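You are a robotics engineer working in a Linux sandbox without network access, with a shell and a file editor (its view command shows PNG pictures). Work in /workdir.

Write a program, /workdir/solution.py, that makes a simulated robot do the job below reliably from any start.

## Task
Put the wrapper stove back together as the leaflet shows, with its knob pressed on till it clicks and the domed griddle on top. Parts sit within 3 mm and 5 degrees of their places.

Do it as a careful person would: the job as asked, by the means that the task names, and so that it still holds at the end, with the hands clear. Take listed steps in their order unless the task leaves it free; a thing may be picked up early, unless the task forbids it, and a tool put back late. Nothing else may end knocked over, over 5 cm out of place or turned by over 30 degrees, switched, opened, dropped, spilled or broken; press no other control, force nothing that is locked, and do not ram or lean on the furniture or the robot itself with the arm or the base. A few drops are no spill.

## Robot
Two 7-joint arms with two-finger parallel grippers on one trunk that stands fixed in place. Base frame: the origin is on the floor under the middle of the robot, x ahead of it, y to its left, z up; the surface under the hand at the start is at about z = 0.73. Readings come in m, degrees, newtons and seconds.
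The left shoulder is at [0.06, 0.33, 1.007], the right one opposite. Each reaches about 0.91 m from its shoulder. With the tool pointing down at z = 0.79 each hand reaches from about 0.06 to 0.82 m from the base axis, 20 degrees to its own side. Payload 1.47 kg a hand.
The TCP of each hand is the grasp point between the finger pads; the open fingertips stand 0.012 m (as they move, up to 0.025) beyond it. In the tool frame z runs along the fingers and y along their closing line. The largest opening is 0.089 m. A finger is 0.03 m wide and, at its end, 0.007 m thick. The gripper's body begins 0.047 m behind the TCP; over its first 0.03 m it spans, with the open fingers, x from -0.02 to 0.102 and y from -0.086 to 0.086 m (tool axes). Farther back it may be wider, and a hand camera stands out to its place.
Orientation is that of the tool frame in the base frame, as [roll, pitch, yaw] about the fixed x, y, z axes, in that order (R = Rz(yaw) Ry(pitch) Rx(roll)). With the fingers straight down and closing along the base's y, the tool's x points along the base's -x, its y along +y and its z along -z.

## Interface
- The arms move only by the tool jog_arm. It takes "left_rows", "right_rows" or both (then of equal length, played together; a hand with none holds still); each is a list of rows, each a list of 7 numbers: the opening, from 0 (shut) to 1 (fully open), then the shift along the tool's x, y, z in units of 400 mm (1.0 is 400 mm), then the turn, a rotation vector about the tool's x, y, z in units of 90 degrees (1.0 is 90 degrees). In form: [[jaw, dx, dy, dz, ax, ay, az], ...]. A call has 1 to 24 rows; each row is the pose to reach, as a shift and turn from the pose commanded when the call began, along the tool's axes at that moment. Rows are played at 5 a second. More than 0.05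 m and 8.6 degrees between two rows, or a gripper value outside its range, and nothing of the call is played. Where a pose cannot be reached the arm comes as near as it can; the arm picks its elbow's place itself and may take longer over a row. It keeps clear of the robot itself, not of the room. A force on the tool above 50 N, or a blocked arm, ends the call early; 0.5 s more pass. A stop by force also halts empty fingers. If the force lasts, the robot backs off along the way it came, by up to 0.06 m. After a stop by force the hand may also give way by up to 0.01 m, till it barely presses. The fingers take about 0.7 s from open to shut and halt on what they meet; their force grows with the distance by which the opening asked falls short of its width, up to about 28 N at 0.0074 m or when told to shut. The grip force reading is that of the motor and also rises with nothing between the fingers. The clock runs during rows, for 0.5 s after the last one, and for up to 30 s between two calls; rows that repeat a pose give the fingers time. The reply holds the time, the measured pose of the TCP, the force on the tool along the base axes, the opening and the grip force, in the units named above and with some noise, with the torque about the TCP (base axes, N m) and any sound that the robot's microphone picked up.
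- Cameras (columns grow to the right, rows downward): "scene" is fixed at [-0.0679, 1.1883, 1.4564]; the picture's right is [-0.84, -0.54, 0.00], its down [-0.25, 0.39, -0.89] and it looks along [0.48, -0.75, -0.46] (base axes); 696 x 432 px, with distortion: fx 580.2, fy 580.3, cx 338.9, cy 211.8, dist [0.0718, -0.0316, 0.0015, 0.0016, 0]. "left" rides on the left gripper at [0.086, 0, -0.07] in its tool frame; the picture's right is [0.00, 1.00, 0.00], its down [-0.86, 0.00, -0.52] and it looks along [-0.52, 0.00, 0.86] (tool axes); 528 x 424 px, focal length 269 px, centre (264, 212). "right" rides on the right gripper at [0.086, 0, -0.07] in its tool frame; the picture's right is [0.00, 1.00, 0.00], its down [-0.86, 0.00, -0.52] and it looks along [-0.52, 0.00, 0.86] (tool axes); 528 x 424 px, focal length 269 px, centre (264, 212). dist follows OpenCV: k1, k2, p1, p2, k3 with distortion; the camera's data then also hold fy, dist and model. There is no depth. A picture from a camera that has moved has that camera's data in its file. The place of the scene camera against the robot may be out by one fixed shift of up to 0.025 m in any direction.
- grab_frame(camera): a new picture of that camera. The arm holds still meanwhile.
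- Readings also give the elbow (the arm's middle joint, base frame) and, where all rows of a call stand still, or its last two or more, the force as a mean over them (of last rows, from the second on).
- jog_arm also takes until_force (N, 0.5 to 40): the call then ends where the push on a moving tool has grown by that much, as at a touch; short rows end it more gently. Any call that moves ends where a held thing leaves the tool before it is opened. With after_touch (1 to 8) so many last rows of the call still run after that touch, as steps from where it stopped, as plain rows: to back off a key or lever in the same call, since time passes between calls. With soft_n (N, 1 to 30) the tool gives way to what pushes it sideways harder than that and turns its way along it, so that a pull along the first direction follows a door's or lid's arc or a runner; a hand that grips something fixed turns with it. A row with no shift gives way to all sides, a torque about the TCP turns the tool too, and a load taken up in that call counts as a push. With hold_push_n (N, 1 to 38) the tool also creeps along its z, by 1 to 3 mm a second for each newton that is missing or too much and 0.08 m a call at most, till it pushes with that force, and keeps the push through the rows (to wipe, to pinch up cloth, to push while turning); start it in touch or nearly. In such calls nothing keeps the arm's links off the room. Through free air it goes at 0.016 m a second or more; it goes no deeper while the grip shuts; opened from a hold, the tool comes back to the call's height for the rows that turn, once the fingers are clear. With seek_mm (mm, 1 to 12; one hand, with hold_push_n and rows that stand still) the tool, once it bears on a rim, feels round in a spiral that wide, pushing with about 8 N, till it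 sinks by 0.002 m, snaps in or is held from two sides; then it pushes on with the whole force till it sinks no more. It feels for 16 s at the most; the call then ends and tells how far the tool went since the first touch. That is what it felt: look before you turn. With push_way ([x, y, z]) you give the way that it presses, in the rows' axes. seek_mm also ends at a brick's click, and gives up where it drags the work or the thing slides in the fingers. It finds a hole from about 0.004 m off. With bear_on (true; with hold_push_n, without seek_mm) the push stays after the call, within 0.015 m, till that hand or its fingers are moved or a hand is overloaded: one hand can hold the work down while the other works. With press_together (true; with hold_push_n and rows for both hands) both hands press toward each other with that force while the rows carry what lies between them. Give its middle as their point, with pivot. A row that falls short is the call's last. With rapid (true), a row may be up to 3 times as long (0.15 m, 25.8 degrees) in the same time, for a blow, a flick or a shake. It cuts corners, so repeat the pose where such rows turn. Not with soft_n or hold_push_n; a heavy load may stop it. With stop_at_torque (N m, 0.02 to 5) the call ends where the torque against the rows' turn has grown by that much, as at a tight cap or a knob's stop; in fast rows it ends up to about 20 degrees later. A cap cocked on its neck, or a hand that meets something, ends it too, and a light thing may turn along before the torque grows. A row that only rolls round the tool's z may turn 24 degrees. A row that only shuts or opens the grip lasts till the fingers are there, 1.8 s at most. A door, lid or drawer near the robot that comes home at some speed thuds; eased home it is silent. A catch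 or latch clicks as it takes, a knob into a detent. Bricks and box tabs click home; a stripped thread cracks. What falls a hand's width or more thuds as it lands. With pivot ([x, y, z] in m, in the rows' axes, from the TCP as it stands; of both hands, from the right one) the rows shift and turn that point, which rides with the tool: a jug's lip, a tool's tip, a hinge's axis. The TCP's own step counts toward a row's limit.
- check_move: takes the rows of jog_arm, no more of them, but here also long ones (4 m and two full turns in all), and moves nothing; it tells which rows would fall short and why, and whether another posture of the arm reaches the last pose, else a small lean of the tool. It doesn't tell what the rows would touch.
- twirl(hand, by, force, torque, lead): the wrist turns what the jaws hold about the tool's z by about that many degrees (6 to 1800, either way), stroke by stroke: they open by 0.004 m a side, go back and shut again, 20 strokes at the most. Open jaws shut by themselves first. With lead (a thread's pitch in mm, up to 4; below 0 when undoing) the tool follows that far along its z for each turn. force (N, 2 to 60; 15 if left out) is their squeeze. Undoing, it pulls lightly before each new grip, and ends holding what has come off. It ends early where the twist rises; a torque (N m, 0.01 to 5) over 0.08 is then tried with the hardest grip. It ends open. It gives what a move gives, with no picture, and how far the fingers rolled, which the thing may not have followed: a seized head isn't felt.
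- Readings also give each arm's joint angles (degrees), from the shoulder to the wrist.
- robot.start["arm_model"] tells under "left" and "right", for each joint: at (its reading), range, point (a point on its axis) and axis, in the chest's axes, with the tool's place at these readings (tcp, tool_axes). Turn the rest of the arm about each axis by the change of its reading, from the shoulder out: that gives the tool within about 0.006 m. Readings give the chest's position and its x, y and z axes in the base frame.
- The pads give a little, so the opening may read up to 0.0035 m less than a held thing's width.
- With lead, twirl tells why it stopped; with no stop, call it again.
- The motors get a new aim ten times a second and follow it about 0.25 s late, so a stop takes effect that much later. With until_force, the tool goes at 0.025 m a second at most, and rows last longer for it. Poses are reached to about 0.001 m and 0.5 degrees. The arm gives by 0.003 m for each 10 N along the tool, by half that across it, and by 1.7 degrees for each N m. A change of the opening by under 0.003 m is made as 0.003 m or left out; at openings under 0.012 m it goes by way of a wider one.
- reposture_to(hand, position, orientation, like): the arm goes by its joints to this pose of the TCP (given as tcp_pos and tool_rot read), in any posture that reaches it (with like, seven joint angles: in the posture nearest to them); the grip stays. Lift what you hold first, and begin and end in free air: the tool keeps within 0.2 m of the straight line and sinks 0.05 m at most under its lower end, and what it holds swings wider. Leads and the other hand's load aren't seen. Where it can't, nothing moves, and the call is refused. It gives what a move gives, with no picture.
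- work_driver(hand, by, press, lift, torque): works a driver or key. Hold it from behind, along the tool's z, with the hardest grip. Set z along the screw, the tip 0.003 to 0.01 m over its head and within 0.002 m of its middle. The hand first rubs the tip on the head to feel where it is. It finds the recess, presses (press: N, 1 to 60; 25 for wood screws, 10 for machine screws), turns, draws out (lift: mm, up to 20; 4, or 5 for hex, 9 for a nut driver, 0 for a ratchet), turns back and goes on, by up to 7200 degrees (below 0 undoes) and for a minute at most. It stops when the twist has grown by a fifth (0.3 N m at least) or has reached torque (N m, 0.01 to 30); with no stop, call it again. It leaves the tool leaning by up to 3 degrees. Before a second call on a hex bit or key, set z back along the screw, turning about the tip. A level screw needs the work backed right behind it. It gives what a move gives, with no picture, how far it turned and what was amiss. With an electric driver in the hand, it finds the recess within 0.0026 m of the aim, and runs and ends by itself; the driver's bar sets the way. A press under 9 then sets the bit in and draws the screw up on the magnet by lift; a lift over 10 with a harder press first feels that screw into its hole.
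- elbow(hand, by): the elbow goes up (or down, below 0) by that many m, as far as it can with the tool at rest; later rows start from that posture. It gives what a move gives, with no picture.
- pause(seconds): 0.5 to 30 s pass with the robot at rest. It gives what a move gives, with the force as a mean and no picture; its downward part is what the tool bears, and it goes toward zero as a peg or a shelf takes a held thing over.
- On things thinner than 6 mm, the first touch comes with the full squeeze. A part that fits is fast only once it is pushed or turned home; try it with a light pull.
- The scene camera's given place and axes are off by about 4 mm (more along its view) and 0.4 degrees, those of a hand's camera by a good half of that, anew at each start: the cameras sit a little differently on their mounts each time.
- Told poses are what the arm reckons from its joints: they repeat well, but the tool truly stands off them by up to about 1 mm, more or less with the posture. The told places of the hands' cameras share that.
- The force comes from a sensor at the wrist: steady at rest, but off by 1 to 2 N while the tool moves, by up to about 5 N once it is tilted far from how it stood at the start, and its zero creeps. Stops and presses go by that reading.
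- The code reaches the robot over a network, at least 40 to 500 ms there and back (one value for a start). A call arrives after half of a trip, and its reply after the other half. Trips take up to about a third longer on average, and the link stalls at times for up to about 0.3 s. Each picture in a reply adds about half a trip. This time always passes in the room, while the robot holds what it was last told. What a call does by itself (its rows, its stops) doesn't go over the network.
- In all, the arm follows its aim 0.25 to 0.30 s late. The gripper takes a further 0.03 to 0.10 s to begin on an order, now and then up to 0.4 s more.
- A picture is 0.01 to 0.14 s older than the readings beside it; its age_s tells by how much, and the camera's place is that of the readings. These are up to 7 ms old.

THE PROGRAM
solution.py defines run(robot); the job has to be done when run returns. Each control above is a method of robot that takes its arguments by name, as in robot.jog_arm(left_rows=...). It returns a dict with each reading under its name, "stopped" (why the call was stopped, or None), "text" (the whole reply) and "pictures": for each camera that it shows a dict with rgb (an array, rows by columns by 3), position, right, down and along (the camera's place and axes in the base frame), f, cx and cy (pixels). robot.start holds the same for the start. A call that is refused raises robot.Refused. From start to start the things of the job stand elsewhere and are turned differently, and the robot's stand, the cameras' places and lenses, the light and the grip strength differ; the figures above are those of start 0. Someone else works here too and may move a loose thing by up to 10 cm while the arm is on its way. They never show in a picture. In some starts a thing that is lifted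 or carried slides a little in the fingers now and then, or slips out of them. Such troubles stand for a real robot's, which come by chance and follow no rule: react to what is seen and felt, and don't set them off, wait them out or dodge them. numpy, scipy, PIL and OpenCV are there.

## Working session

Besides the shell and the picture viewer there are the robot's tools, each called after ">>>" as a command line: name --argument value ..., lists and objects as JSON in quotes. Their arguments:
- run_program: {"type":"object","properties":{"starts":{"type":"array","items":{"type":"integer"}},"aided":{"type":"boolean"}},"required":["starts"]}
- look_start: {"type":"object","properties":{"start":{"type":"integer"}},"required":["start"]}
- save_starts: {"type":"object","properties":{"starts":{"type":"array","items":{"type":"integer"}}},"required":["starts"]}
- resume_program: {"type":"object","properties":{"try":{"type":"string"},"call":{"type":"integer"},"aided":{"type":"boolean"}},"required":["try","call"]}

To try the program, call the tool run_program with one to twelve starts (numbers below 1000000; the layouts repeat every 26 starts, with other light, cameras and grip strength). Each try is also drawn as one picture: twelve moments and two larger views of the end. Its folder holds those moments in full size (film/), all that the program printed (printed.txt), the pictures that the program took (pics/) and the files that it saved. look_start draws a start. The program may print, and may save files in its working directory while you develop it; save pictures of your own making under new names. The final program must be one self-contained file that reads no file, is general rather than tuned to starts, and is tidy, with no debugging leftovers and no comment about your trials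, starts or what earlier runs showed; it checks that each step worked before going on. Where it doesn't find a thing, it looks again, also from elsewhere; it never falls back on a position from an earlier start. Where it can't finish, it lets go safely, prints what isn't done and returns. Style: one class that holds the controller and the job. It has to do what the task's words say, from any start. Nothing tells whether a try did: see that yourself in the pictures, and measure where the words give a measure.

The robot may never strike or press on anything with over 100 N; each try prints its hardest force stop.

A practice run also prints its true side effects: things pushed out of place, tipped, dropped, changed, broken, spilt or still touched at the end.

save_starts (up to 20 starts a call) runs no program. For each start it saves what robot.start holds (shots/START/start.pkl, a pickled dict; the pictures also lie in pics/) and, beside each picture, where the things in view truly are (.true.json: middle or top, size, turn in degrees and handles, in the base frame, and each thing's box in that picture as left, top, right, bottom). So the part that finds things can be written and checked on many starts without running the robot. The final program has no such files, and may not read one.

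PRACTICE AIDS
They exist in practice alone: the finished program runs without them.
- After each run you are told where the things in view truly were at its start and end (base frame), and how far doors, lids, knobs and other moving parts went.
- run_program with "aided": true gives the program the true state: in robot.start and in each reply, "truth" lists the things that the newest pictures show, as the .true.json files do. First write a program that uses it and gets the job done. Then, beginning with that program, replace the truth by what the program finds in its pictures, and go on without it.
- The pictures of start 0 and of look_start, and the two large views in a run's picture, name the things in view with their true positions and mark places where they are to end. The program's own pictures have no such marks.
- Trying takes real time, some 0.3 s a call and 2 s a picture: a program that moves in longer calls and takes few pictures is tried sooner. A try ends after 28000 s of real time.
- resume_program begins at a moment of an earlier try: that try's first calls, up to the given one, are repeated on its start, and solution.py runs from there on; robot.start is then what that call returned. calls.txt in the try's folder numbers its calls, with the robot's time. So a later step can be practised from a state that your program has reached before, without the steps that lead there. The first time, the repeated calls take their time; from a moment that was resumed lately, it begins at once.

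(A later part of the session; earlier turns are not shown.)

View /workdir/o.png

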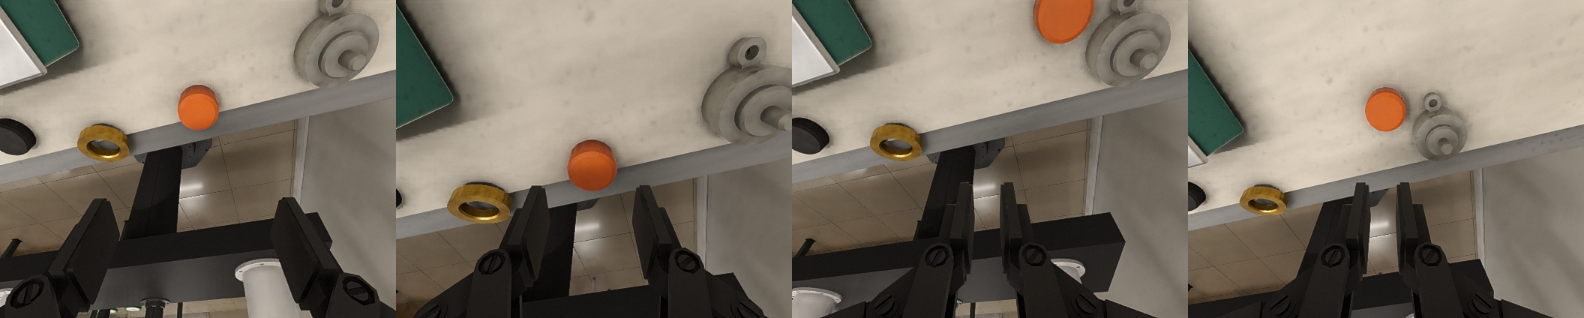

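>>> run_program --starts '[77,78,79,80,81,82,83,84,85,86,87,88]'

```text
start 77: the program ran to its end; ended at 1080 s after 412 calls; force stops 0; side effects: none; picture: runs/034_start77/film.png
truly, at the start (base frame, m): drip dish middle [0.482, 0.187, 0.746], turned -94.0 degrees; burner head middle [0.703, -0.198, 0.761], turned -90.0 degrees; brass flame ring middle [0.603, -0.19, 0.743], turned 38.0 degrees; burner cap middle [0.487, -0.18, 0.746], turned 120.0 degrees; red wind guard middle [0.458, 0.377, 0.756], turned 2.0 degrees; pan support middle [0.707, 0.379, 0.777], turned 61.0 degrees; domed wrapper griddle middle [0.677, -0.421, 0.752], turned -54.0 degrees; gas knob middle [0.437, -0.254, 0.748], turned 60.0 degrees; stove body middle [0.628, -0.013, 0.788], turned -90.0 degrees; white prep board middle [0.595, -0.013, 0.734], turned -90.0 degrees
truly, at the end (base frame, m): drip dish middle [0.638, -0.013, 0.812], turned -109.0 degrees; burner head middle [0.631, -0.013, 0.834], turned -90.0 degrees; brass flame ring middle [0.639, -0.013, 0.84], turned 69.0 degrees; burner cap middle [0.638, -0.013, 0.854], turned 29.0 degrees; red wind guard middle [0.637, -0.013, 0.826], turned -27.0 degrees; pan support middle [0.638, -0.013, 0.843], turned 90.0 degrees; domed wrapper griddle middle [0.638, 0.038, 0.886], turned 89.0 degrees; gas knob middle [0.54, -0.091, 0.816], turned 75.0 degrees
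Starting afresh: the right arm was held up: stopped in row 11 (right hand): the held thing left the tool; the commanded pose is now the measured one.
Starting afresh: the left arm was held up: stopped in row 6 (left hand): the held thing left the tool; the commanded pose is now the measured one.
The stove is put together.

start 78: the program ran to its end; ended at 905 s after 368 calls; force stops 0; side effects: none; picture: runs/034_start78/film.png
truly, at the start (base frame, m): drip dish middle [0.505, 0.244, 0.746], turned -90.0 degrees; burner head middle [0.61, -0.163, 0.761], turned 111.0 degrees; brass flame ring middle [0.441, -0.079, 0.743], turned -159.0 degrees; burner cap middle [0.508, -0.328, 0.746], turned 96.0 degrees; red wind guard middle [0.453, 0.464, 0.754], turned -112.0 degrees; pan support middle [0.748, 0.416, 0.777], turned -174.0 degrees; domed wrapper griddle middle [0.696, -0.371, 0.753], turned -173.0 degrees; gas knob middle [0.464, 0.095, 0.748], turned -29.0 degrees; stove body middle [0.628, 0.037, 0.788], turned -90.0 degrees; white prep board middle [0.595, 0.037, 0.734], turned -90.0 degrees
truly, at the end (base frame, m): drip dish middle [0.639, 0.038, 0.812], turned -106.0 degrees; burner head middle [0.631, 0.038, 0.834], turned -90.0 degrees; red wind guard middle [0.638, 0.037, 0.826], turned -171.0 degrees; pan support middle [0.638, 0.037, 0.843], turned 90.0 degrees; domed wrapper griddle middle [0.64, 0.09, 0.886], turned 90.0 degrees; gas knob middle [0.54, -0.041, 0.816], turned -42.0 degrees
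Starting afresh: the left arm was held up: stopped in row 7 (left hand): the held thing left the tool; the commanded pose is now the measured one.
Starting afresh: the right arm was held up: stopped in row 6 (right hand): the held thing left the tool; the commanded pose is now the measured one.
Starting afresh: the right arm was held up: stopped in row 4 (right hand): the held thing left the tool; the commanded pose is now the measured one.
Starting afresh: the left arm was held up: stopped in row 7 (left hand): the held thing left the tool; the commanded pose is now the measured one.
The stove is put together.

start 79: the program ran to its end; ended at 729 s after 297 calls; force stops 0; side effects: none; picture: runs/034_start79/film.png
truly, at the start (base frame, m): drip dish middle [0.555, 0.094, 0.746], turned -90.0 degrees; burner head middle [0.596, -0.325, 0.761], turned -64.0 degrees; brass flame ring middle [0.498, -0.151, 0.743], turned 76.0 degrees; burner cap middle [0.482, -0.42, 0.746], turned 118.0 degrees; red wind guard middle [0.545, 0.288, 0.756], turned -132.0 degrees; pan support middle [0.782, 0.237, 0.777], turned -169.0 degrees; domed wrapper griddle middle [0.682, -0.554, 0.752], turned -113.0 degrees; gas knob middle [0.469, -0.244, 0.746], turned 129.0 degrees; stove body middle [0.678, -0.113, 0.788], turned -90.0 degrees; white prep board middle [0.645, -0.113, 0.734], turned -90.0 degrees
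truly, at the end (base frame, m): drip dish middle [0.688, -0.112, 0.812], turned -105.0 degrees; red wind guard middle [0.689, -0.111, 0.826], turned -162.0 degrees; pan support middle [0.689, -0.113, 0.843], turned 90.0 degrees; domed wrapper griddle middle [0.689, -0.061, 0.886], turned 90.0 degrees; gas knob middle [0.59, -0.191, 0.816], turned 43.0 degrees
The stove is put together.

start 80: the program ran to its end; ended at 656 s after 267 calls; force stops 0; side effects: none; picture: runs/034_start80/film.png
truly, at the start (base frame, m): drip dish middle [0.455, 0.144, 0.746], turned -90.0 degrees; burner head middle [0.37, -0.1, 0.761], turned -67.0 degrees; brass flame ring middle [0.565, -0.248, 0.743], turned -90.0 degrees; burner cap middle [0.423, -0.268, 0.746], turned -58.0 degrees; red wind guard middle [0.418, 0.39, 0.754], turned -123.0 degrees; pan support middle [0.666, 0.278, 0.777], turned -170.0 degrees; domed wrapper griddle middle [0.609, -0.453, 0.752], turned -9.0 degrees; gas knob middle [0.389, -0.183, 0.748], turned -2.0 degrees; stove body middle [0.578, -0.063, 0.788], turned -90.0 degrees; white prep board middle [0.545, -0.063, 0.734], turned -90.0 degrees
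truly, at the end (base frame, m): drip dish middle [0.588, -0.063, 0.812], turned -135.0 degrees; burner head middle [0.581, -0.064, 0.834], turned -90.0 degrees; brass flame ring middle [0.589, -0.063, 0.84], turned -75.0 degrees; burner cap middle [0.588, -0.063, 0.854], turned -40.0 degrees; red wind guard middle [0.588, -0.063, 0.826], turned 175.0 degrees; pan support middle [0.588, -0.063, 0.843], turned 90.0 degrees; domed wrapper griddle middle [0.589, -0.011, 0.886], turned 90.0 degrees; gas knob middle [0.49, -0.141, 0.816], turned -1.0 degrees
Starting afresh: the drip dish has been moved.
The stove is put together.

start 81: the program ran to its end; ended at 705 s after 285 calls; force stops 0; side effects: none; picture: runs/034_start81/film.png
truly, at the start (base frame, m): drip dish middle [0.505, 0.244, 0.746], turned -90.0 degrees; burner head middle [0.73, -0.169, 0.761], turned 179.0 degrees; brass flame ring middle [0.615, -0.148, 0.743], turned -90.0 degrees; burner cap middle [0.418, -0.143, 0.744], turned 82.0 degrees; red wind guard middle [0.497, 0.409, 0.756], turned -90.0 degrees; pan support middle [0.675, 0.367, 0.777], turned -90.0 degrees; domed wrapper griddle middle [0.685, -0.346, 0.752], turned 14.0 degrees; gas knob middle [0.43, -0.025, 0.748], turned 116.0 degrees; stove body middle [0.628, 0.037, 0.788], turned -90.0 degrees; white prep board middle [0.595, 0.037, 0.734], turned -90.0 degrees
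truly, at the end (base frame, m): drip dish middle [0.638, 0.037, 0.812], turned -105.0 degrees; pan support middle [0.638, 0.037, 0.843], turned -90.0 degrees; domed wrapper griddle middle [0.639, 0.09, 0.886], turned 90.0 degrees; gas knob middle [0.54, -0.041, 0.816], turned 101.0 degrees
The stove is put together.

start 82: the program ran to its end; ended at 760 s after 292 calls; force stops 0; side effects: none; picture: runs/034_start82/film.png
truly, at the start (base frame, m): drip dish middle [0.493, 0.108, 0.746], turned 96.0 degrees; burner head middle [0.703, -0.298, 0.761], turned -90.0 degrees; brass flame ring middle [0.598, -0.271, 0.743], turned -9.0 degrees; burner cap middle [0.624, -0.36, 0.746], turned -89.0 degrees; red wind guard middle [0.477, 0.346, 0.754], turned 100.0 degrees; pan support middle [0.655, 0.322, 0.777], turned -93.0 degrees; domed wrapper griddle middle [0.619, -0.519, 0.752], turned -164.0 degrees; gas knob middle [0.471, -0.303, 0.748], turned 25.0 degrees; stove body middle [0.628, -0.113, 0.788], turned -90.0 degrees; white prep board middle [0.595, -0.113, 0.734], turned -90.0 degrees
truly, at the end (base frame, m): drip dish middle [0.638, -0.112, 0.812], turned 94.0 degrees; burner head middle [0.63, -0.113, 0.834], turned -89.0 degrees; brass flame ring middle [0.638, -0.113, 0.84], turned 37.0 degrees; burner cap middle [0.638, -0.113, 0.854], turned -56.0 degrees; red wind guard middle [0.639, -0.111, 0.826], turned 40.0 degrees; pan support middle [0.637, -0.113, 0.843], turned -90.0 degrees; domed wrapper griddle middle [0.638, -0.06, 0.886], turned 90.0 degrees; gas knob middle [0.54, -0.191, 0.816], turned 41.0 degrees
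The stove is put together.

start 83: the program ran to its end; ended at 695 s after 255 calls; force stops 0; side effects: none; picture: runs/034_start83/film.png
truly, at the start (base frame, m): drip dish middle [0.574, 0.034, 0.746], turned 175.0 degrees; burner head middle [0.638, -0.4, 0.761], turned -179.0 degrees; brass flame ring middle [0.557, -0.391, 0.743], turned -74.0 degrees; burner cap middle [0.383, -0.352, 0.746], turned 150.0 degrees; red wind guard middle [0.446, 0.27, 0.756], turned 25.0 degrees; pan support middle [0.669, 0.242, 0.776], turned -83.0 degrees; domed wrapper griddle middle [0.58, -0.582, 0.752], turned -14.0 degrees; gas knob middle [0.385, -0.216, 0.748], turned 0.0 degrees; stove body middle [0.578, -0.163, 0.788], turned -90.0 degrees; white prep board middle [0.545, -0.163, 0.734], turned -90.0 degrees
truly, at the end (base frame, m): drip dish middle [0.589, -0.163, 0.812], turned 160.0 degrees; burner head middle [0.581, -0.163, 0.834], turned -90.0 degrees; brass flame ring middle [0.589, -0.163, 0.84], turned -44.0 degrees; burner cap middle [0.589, -0.163, 0.854], turned 165.0 degrees; red wind guard middle [0.589, -0.163, 0.826], turned -6.0 degrees; pan support middle [0.587, -0.163, 0.843], turned -90.0 degrees; domed wrapper griddle middle [0.589, -0.11, 0.886], turned 90.0 degrees; gas knob middle [0.49, -0.241, 0.816], turned -1.0 degrees; stove body middle [0.578, -0.163, 0.788], turned -90.0 degrees; white prep board middle [0.545, -0.163, 0.734], turned -90.0 degrees
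The stove is put together.

start 84: the program ran to its end; ended at 1001 s after 367 calls; force stops 0; side effects: none; picture: runs/034_start84/film.png
truly, at the start (base frame, m): drip dish middle [0.455, 0.194, 0.746], turned -90.0 degrees; burner head middle [0.634, -0.206, 0.761], turned 142.0 degrees; brass flame ring middle [0.38, -0.192, 0.743], turned -62.0 degrees; burner cap middle [0.557, -0.185, 0.746], turned 102.0 degrees; red wind guard middle [0.439, 0.405, 0.756], turned 171.0 degrees; pan support middle [0.686, 0.392, 0.776], turned -6.0 degrees; domed wrapper griddle middle [0.567, -0.358, 0.752], turned 180.0 degrees; gas knob middle [0.388, -0.051, 0.748], turned -40.0 degrees; stove body middle [0.578, -0.013, 0.788], turned -90.0 degrees; white prep board middle [0.545, -0.013, 0.734], turned -90.0 degrees
truly, at the end (base frame, m): drip dish middle [0.588, -0.013, 0.812], turned -106.0 degrees; burner head middle [0.581, -0.014, 0.834], turned -90.0 degrees; brass flame ring middle [0.588, -0.013, 0.84], turned -47.0 degrees; burner cap middle [0.589, -0.013, 0.854], turned 113.0 degrees; red wind guard middle [0.588, -0.012, 0.826], turned 127.0 degrees; pan support middle [0.588, -0.013, 0.843], turned -90.0 degrees; domed wrapper griddle middle [0.588, 0.039, 0.886], turned 89.0 degrees; gas knob middle [0.49, -0.091, 0.816], turned -58.0 degrees
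Starting afresh: the left arm was held up: stopped in row 7 (left hand): the held thing left the tool; the commanded pose is now the measured one.
Starting afresh: the fingers missed the drip dish.
Starting afresh: the right arm was held up: stopped in row 8 (right hand): the held thing left the tool; the commanded pose is now the measured one.
Starting afresh: the right arm was held up: stopped in row 7 (right hand): the held thing left the tool; the commanded pose is now the measured one.
Starting afresh: the right arm was held up: stopped in row 6 (right hand): the held thing left the tool; the commanded pose is now the measured one.
Starting afresh: the right arm was held up: stopped in row 4 (right hand): the held thing left the tool; the commanded pose is now the measured one.
The stove is put together.

start 85: the program ran to its end; ended at 853 s after 327 calls; force stops 0; side effects: none; picture: runs/034_start85/film.png
truly, at the start (base frame, m): drip dish middle [0.505, 0.094, 0.746], turned -90.0 degrees; burner head middle [0.696, -0.303, 0.761], turned 174.0 degrees; brass flame ring middle [0.421, -0.115, 0.743], turned -130.0 degrees; burner cap middle [0.437, -0.372, 0.746], turned 34.0 degrees; red wind guard middle [0.466, 0.263, 0.756], turned -90.0 degrees; pan support middle [0.738, 0.269, 0.777], turned 39.0 degrees; domed wrapper griddle middle [0.688, -0.524, 0.752], turned -41.0 degrees; gas knob middle [0.631, -0.32, 0.748], turned 162.0 degrees; stove body middle [0.628, -0.113, 0.788], turned -90.0 degrees; white prep board middle [0.595, -0.113, 0.734], turned -90.0 degrees
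truly, at the end (base frame, m): drip dish middle [0.639, -0.112, 0.812], turned -105.0 degrees; burner head middle [0.631, -0.112, 0.834], turned -90.0 degrees; brass flame ring middle [0.639, -0.113, 0.84], turned -172.0 degrees; burner cap middle [0.638, -0.113, 0.854], turned 51.0 degrees; red wind guard middle [0.639, -0.111, 0.826], turned -120.0 degrees; pan support middle [0.638, -0.112, 0.843], turned 90.0 degrees; domed wrapper griddle middle [0.638, -0.06, 0.886], turned 91.0 degrees; gas knob middle [0.54, -0.191, 0.816], turned 166.0 degrees
Starting afresh: the right arm was held up: stopped in row 7 (right hand): the held thing left the tool; the commanded pose is now the measured one.
Starting afresh: the right arm was held up: stopped in row 11 (right hand): the held thing left the tool; the commanded pose is now the measured one.
The stove is put together.

start 86: the program ran to its end; ended at 722 s after 274 calls; force stops 0; side effects: none; picture: runs/034_start86/film.png
truly, at the start (base frame, m): drip dish middle [0.476, 0.194, 0.746], turned -94.0 degrees; burner head middle [0.73, -0.224, 0.761], turned 6.0 degrees; brass flame ring middle [0.418, -0.184, 0.742], turned 108.0 degrees; burner cap middle [0.421, -0.107, 0.745], turned 177.0 degrees; red wind guard middle [0.482, 0.357, 0.756], turned -176.0 degrees; pan support middle [0.713, 0.339, 0.777], turned -121.0 degrees; domed wrapper griddle middle [0.736, -0.461, 0.747], turned -38.0 degrees; gas knob middle [0.434, -0.044, 0.748], turned -97.0 degrees; stove body middle [0.628, -0.013, 0.788], turned -90.0 degrees; white prep board middle [0.595, -0.013, 0.734], turned -90.0 degrees
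truly, at the end (base frame, m): drip dish middle [0.637, -0.013, 0.812], turned -108.0 degrees; burner head middle [0.631, -0.013, 0.834], turned -90.0 degrees; brass flame ring middle [0.638, -0.013, 0.84], turned -102.0 degrees; burner cap middle [0.638, -0.013, 0.854], turned 152.0 degrees; red wind guard middle [0.637, -0.013, 0.826], turned 155.0 degrees; pan support middle [0.638, -0.013, 0.843], turned -90.0 degrees; domed wrapper griddle middle [0.638, 0.04, 0.886], turned 89.0 degrees; gas knob middle [0.54, -0.091, 0.816], turned -112.0 degrees
The stove is put together.

start 87: the program ran to its end; ended at 648 s after 258 calls; force stops 0; side effects: none; picture: runs/034_start87/film.png
truly, at the start (base frame, m): drip dish middle [0.555, 0.094, 0.746], turned -90.0 degrees; burner head middle [0.753, -0.298, 0.761], turned -90.0 degrees; brass flame ring middle [0.652, -0.272, 0.743], turned 78.0 degrees; burner cap middle [0.483, -0.225, 0.746], turned -97.0 degrees; red wind guard middle [0.513, 0.32, 0.754], turned -83.0 degrees; pan support middle [0.799, 0.245, 0.777], turned -117.0 degrees; domed wrapper griddle middle [0.682, -0.488, 0.752], turned 82.0 degrees; gas knob middle [0.535, -0.481, 0.748], turned 71.0 degrees; stove body middle [0.678, -0.113, 0.788], turned -90.0 degrees; white prep board middle [0.645, -0.113, 0.734], turned -90.0 degrees
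truly, at the end (base frame, m): drip dish middle [0.687, -0.112, 0.812], turned -106.0 degrees; burner head middle [0.68, -0.113, 0.834], turned -90.0 degrees; brass flame ring middle [0.688, -0.112, 0.84], turned 123.0 degrees; burner cap middle [0.688, -0.113, 0.854], turned -83.0 degrees; red wind guard middle [0.688, -0.112, 0.826], turned -111.0 degrees; pan support middle [0.688, -0.113, 0.843], turned -90.0 degrees; domed wrapper griddle middle [0.689, -0.06, 0.886], turned 90.0 degrees; gas knob middle [0.59, -0.191, 0.816], turned 100.0 degrees
The stove is put together.

start 88: the program ran to its end; ended at 658 s after 255 calls; force stops 0; side effects: none; picture: runs/034_start88/film.png
truly, at the start (base frame, m): drip dish middle [0.505, 0.094, 0.746], turned -90.0 degrees; burner head middle [0.715, -0.276, 0.761], turned -142.0 degrees; brass flame ring middle [0.433, -0.24, 0.743], turned -53.0 degrees; burner cap middle [0.527, -0.258, 0.746], turned -90.0 degrees; red wind guard middle [0.466, 0.282, 0.756], turned 29.0 degrees; pan support middle [0.731, 0.265, 0.777], turned 84.0 degrees; domed wrapper griddle middle [0.656, -0.515, 0.752], turned 94.0 degrees; gas knob middle [0.434, -0.38, 0.748], turned 30.0 degrees; stove body middle [0.628, -0.113, 0.788], turned -90.0 degrees; white prep board middle [0.595, -0.113, 0.734], turned -90.0 degrees
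truly, at the end (base frame, m): drip dish middle [0.638, -0.113, 0.812], turned -105.0 degrees; burner head middle [0.631, -0.113, 0.834], turned -90.0 degrees; brass flame ring middle [0.639, -0.112, 0.84], turned -53.0 degrees; burner cap middle [0.638, -0.113, 0.854], turned -75.0 degrees; red wind guard middle [0.638, -0.113, 0.826], turned 0.0 degrees; pan support middle [0.638, -0.113, 0.843], turned 90.0 degrees; domed wrapper griddle middle [0.639, -0.059, 0.886], turned 89.0 degrees; gas knob middle [0.54, -0.191, 0.816], turned 61.0 degrees
The stove is put together.
```

```bash
cd /workdir && cmp solution.py dev/final_033.py && echo same && python3 -m py_compile solution.py && wc -l solution.py && grep -nE "truth|open\(|pickle|imwrite|\.save\(|TODO|debug" solution.py; cat dev/v4.py; python3 dev/v4.py 034 78 79 81; ls -la o.png
```

```text
same
1465 solution.py
# last top view of the stove before the griddle, for each start of a run
import sys,glob,json,cv2,numpy as np
run=sys.argv[1]; ims=[]
for s in sys.argv[2:]:
    best=None
    for f in sorted(glob.glob(f'runs/{run}_start{s}/pics/*.png')):
        if 'scene' in f: continue
        im=cv2.imread(f); h=cv2.cvtColor(im,cv2.COLOR_BGR2HSV).astype(int)
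        red=((h[...,0]<6)|(h[...,0]>172))&(h[...,1]>120)&(h[...,2]>50); yel=(h[...,0]>17)&(h[...,0]<34)&(h[...,1]>120)&(h[...,2]>110)
        if red[:260].sum()>1200 and yel[:260].sum()>300:
            y,x=np.nonzero(yel[:260]); c=(int(np.median(x)),int(np.median(y))); best=(f,cv2.getRectSubPix(im,(230,230),c))
    im=cv2.resize(best[1],(300,300),interpolation=cv2.INTER_CUBIC); cv2.putText(im,f"{s} {best[0].split('/')[-1]}",(4,16),0,.5,(255,0,0),2); ims.append(im)
while len(ims)%5: ims.append(0*ims[0])
cv2.imwrite('o.png',np.vstack([np.hstack(ims[k:k+5]) for k in range(0,len(ims),5)]))
-rw-r--r-- 1 agent agent 402255 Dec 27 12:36 o.png
```

View /workdir/o.png

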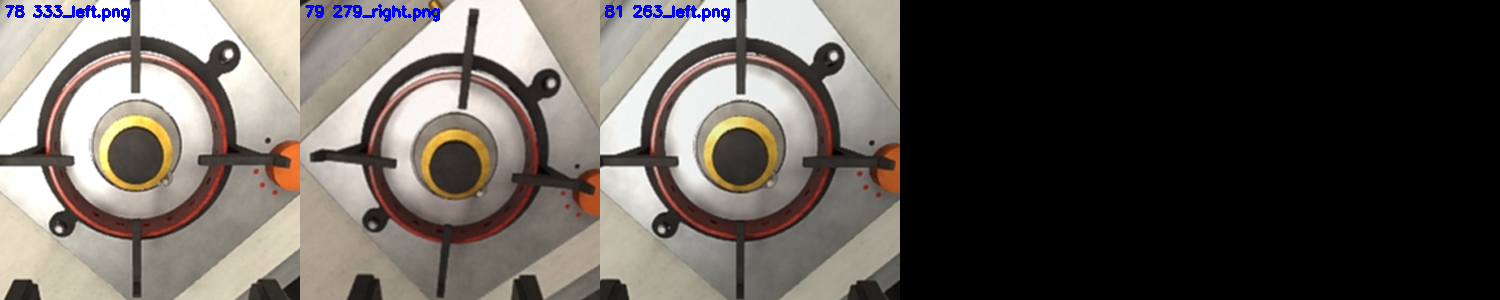

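```bash
cd /workdir && sed -n 1,60p solution.py && echo ... && tail -30 solution.py && grep -nE "^class |^def " solution.py && ls runs | tail -30
```

```text
"""Puts the wrapper stove back together with two arms and their hand cameras.

Every thing is described by a small solid model. The program finds the things by matching the
models' edges to the pictures, plans a grip that both ends of the move allow, measures the held part
against the stove in one picture, lowers it by touch and checks by sight that it sits.
Poses are 4 x 4 matrices; the models are written in mm, everything else is in m and degrees.
"""
from functools import cache
from itertools import product

import cv2
import numpy as np
from numpy.linalg import inv, norm
from scipy.optimize import least_squares
from scipy.spatial import cKDTree
from scipy.spatial.transform import Rotation

MM = 1e-3
HANDS = ('right', 'left')
OTHER = {'right': 'left', 'left': 'right'}
TABLE_TOP = 0.730
BOARD_TOP = 0.738
FULL_OPENING = 0.089
HOVER = 0.045
SHOULDER = {'left': np.array([0.06, 0.33, 1.007]), 'right': np.array([0.06, -0.33, 1.007])}


# ---------------------------------------------------------------------------------- poses

def unit(v):
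    return v / np.maximum(norm(v, axis=-1, keepdims=True), 1e-12)


def dot(a, b):
    return (a * b).sum(-1)


def twist(v):
    """Pose(s) from a shift and a rotation vector (radians)."""
    v = np.asarray(v, float)
    T = np.tile(np.eye(4), v.shape[:-1] + (1, 1))
    T[..., :3, :3] = Rotation.from_rotvec(v[..., 3:].reshape(-1, 3)).as_matrix().reshape(T[..., :3, :3].shape)
    T[..., :3, 3] = v[..., :3]
    return T


def untwist(T):
    return np.r_[T[:3, 3], Rotation.from_matrix(T[:3, :3]).as_rotvec()]


def pose(x=0.0, y=0.0, z=0.0, yaw=0.0):
    return twist(np.stack(np.broadcast_arrays(x, y, z, 0, 0, np.radians(yaw)), -1))


def leaning(angle):
    """Pose(s) turned about y."""
    return twist(np.multiply.outer(np.radians(angle), [0, 0, 0, 0, 1, 0]))


def tool_down(yaw, pitch=0.0):
...
                self.advance(name, setbacks)
            except (RuntimeError, self.robot.Refused) as setback:
                setbacks += 1
                if setbacks > 6:
                    raise
                print(f'Starting afresh: {setback}.')
                self.let_go()
                if setbacks % 3 == 0:
                    self.where.pop(name, None)
        raise RuntimeError(f'the {name} would not go into its place')

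    def assemble(self):
        try:
            self.survey(ORDER, [self.find_stove()])
            for name in ORDER:
                self.install(name)
                self.mounted.append(name)
            print('The stove is put together.')
        except (RuntimeError, self.robot.Refused) as trouble:
            print(f'Giving up: {trouble}. Not in place: {", ".join(ORDER[len(self.mounted):])}.')
        try:
            self.let_go()
            for hand in HANDS:
                self.park(hand)
        except (RuntimeError, self.robot.Refused) as trouble:
            print(f'The hands could not be taken back: {trouble}.')


def run(robot):
    StoveAssembler(robot).assemble()
30:def unit(v):
34:def dot(a, b):
38:def twist(v):
47:def untwist(T):
51:def pose(x=0.0, y=0.0, z=0.0, yaw=0.0):
55:def leaning(angle):
60:def tool_down(yaw, pitch=0.0):
65:def placed(T, points):
70:def heading(T):
74:def tilt(T):
78:def spread(shift, lift, lean, turn, frame=np.eye(4)):
86:def lathe(outline, x=0, y=0, smooth=(), fillet=0, faint=False):
92:def prism(outline, width, yaw=0, y=0, fillet=0):
98:def block(x0, x1, z0, z1, width, y=0, fillet=0):
102:def peg(r, z0, z1, bevel, x=0, y=0):
106:def tube(inner, outer, z0, z1, x=0, y=0, fillet=0):
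110:def sides(solid):
118:def between(a, b, count):
122:def circle(r, z, count):
127:def skin(model, gap):
147:def sharp_edges(solid, eye):
174:def edges(model, eye):
192:def hidden(model, points, eye):
229:def fingertip(opening):
234:def hand_shape(opening):
245:def hand_boxes(opening):
251:def hand_bottom(tools, opening):
258:def hand_skin(opening):
262:def arm_joints(hand, tools):
286:def elbow_swing(hand, angles):
291:def strain(hand, tools):
387:class StoveAssembler:
1464:def run(robot):
030_start60
030_start61
030_start62
031_start57
032_start63
032_start64
033_start65
033_start66
033_start67
033_start68
033_start69
033_start70
033_start71
033_start72
033_start73
033_start74
033_start75
033_start76
034_start77
034_start78
034_start79
034_start80
034_start81
034_start82
034_start83
034_start84
034_start85
034_start86
034_start87
034_start88
```

```bash
cd /workdir && ls runs/034_start84; for d in runs/033_start* runs/034_start*; do echo "== $d: $(tr '\n' '|' < $d/printed.txt | cut -c1-700)"; done; for f in runs/03[34]_start*/solution.py; do [ -f $f ] && cmp $f solution.py; done; ls -la solution.py dev/final_033.py; ls -lad runs/033_start65
```

```text
calls.txt
film
film.png
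pics
printed.txt
solution.py
== runs/033_start65: Starting afresh: the burner cap has been moved.|The stove is put together.|
== runs/033_start66: Starting afresh: the fingers missed the knob.|The stove is put together.|
== runs/033_start67: The stove is put together.|
== runs/033_start68: Starting afresh: the drip dish has been moved.|The stove is put together.|
== runs/033_start69: The stove is put together.|
== runs/033_start70: The stove is put together.|
== runs/033_start71: The stove is put together.|
== runs/033_start72: The stove is put together.|
== runs/033_start73: The stove is put together.|
== runs/033_start74: The stove is put together.|
== runs/033_start75: The stove is put together.|
== runs/033_start76: The stove is put together.|
== runs/034_start77: Starting afresh: the right arm was held up: stopped in row 11 (right hand): the held thing left the tool; the commanded pose is now the measured one.|Starting afresh: the left arm was held up: stopped in row 6 (left hand): the held thing left the tool; the commanded pose is now the measured one.|The stove is put together.|
== runs/034_start78: Starting afresh: the left arm was held up: stopped in row 7 (left hand): the held thing left the tool; the commanded pose is now the measured one.|Starting afresh: the right arm was held up: stopped in row 6 (right hand): the held thing left the tool; the commanded pose is now the measured one.|Starting afresh: the right arm was held up: stopped in row 4 (right hand): the held thing left the tool; the commanded pose is now the measured one.|Starting afresh: the left arm was held up: stopped in row 7 (left hand): the held thing left the tool; the commanded pose is now the measured one.|The stove is put together.|
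== runs/034_start79: The stove is put together.|
== runs/034_start80: Starting afresh: the drip dish has been moved.|The stove is put together.|
== runs/034_start81: The stove is put together.|
== runs/034_start82: The stove is put together.|
== runs/034_start83: The stove is put together.|
== runs/034_start84: Starting afresh: the left arm was held up: stopped in row 7 (left hand): the held thing left the tool; the commanded pose is now the measured one.|Starting afresh: the fingers missed the drip dish.|Starting afresh: the right arm was held up: stopped in row 8 (right hand): the held thing left the tool; the commanded pose is now the measured one.|Starting afresh: the right arm was held up: stopped in row 7 (right hand): the held thing left the tool; the commanded pose is now the measured one.|Starting afresh: the right arm was held up: stopped in row 6 (right hand): the held thing left the tool; the commanded pose is now the measured one.|Starting afresh: the right arm was held up: stopped in 
== runs/034_start85: Starting afresh: the right arm was held up: stopped in row 7 (right hand): the held thing left the tool; the commanded pose is now the measured one.|Starting afresh: the right arm was held up: stopped in row 11 (right hand): the held thing left the tool; the commanded pose is now the measured one.|The stove is put together.|
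== runs/034_start86: The stove is put together.|
== runs/034_start87: The stove is put together.|
== runs/034_start88: The stove is put together.|
-rw-r--r-- 1 agent agent 80759 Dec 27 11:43 dev/final_033.py
-rw-r--r-- 1 agent agent 80759 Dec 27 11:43 solution.py
drwxr-xr-x 4 agent agent 4096 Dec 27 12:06 runs/033_start65
```

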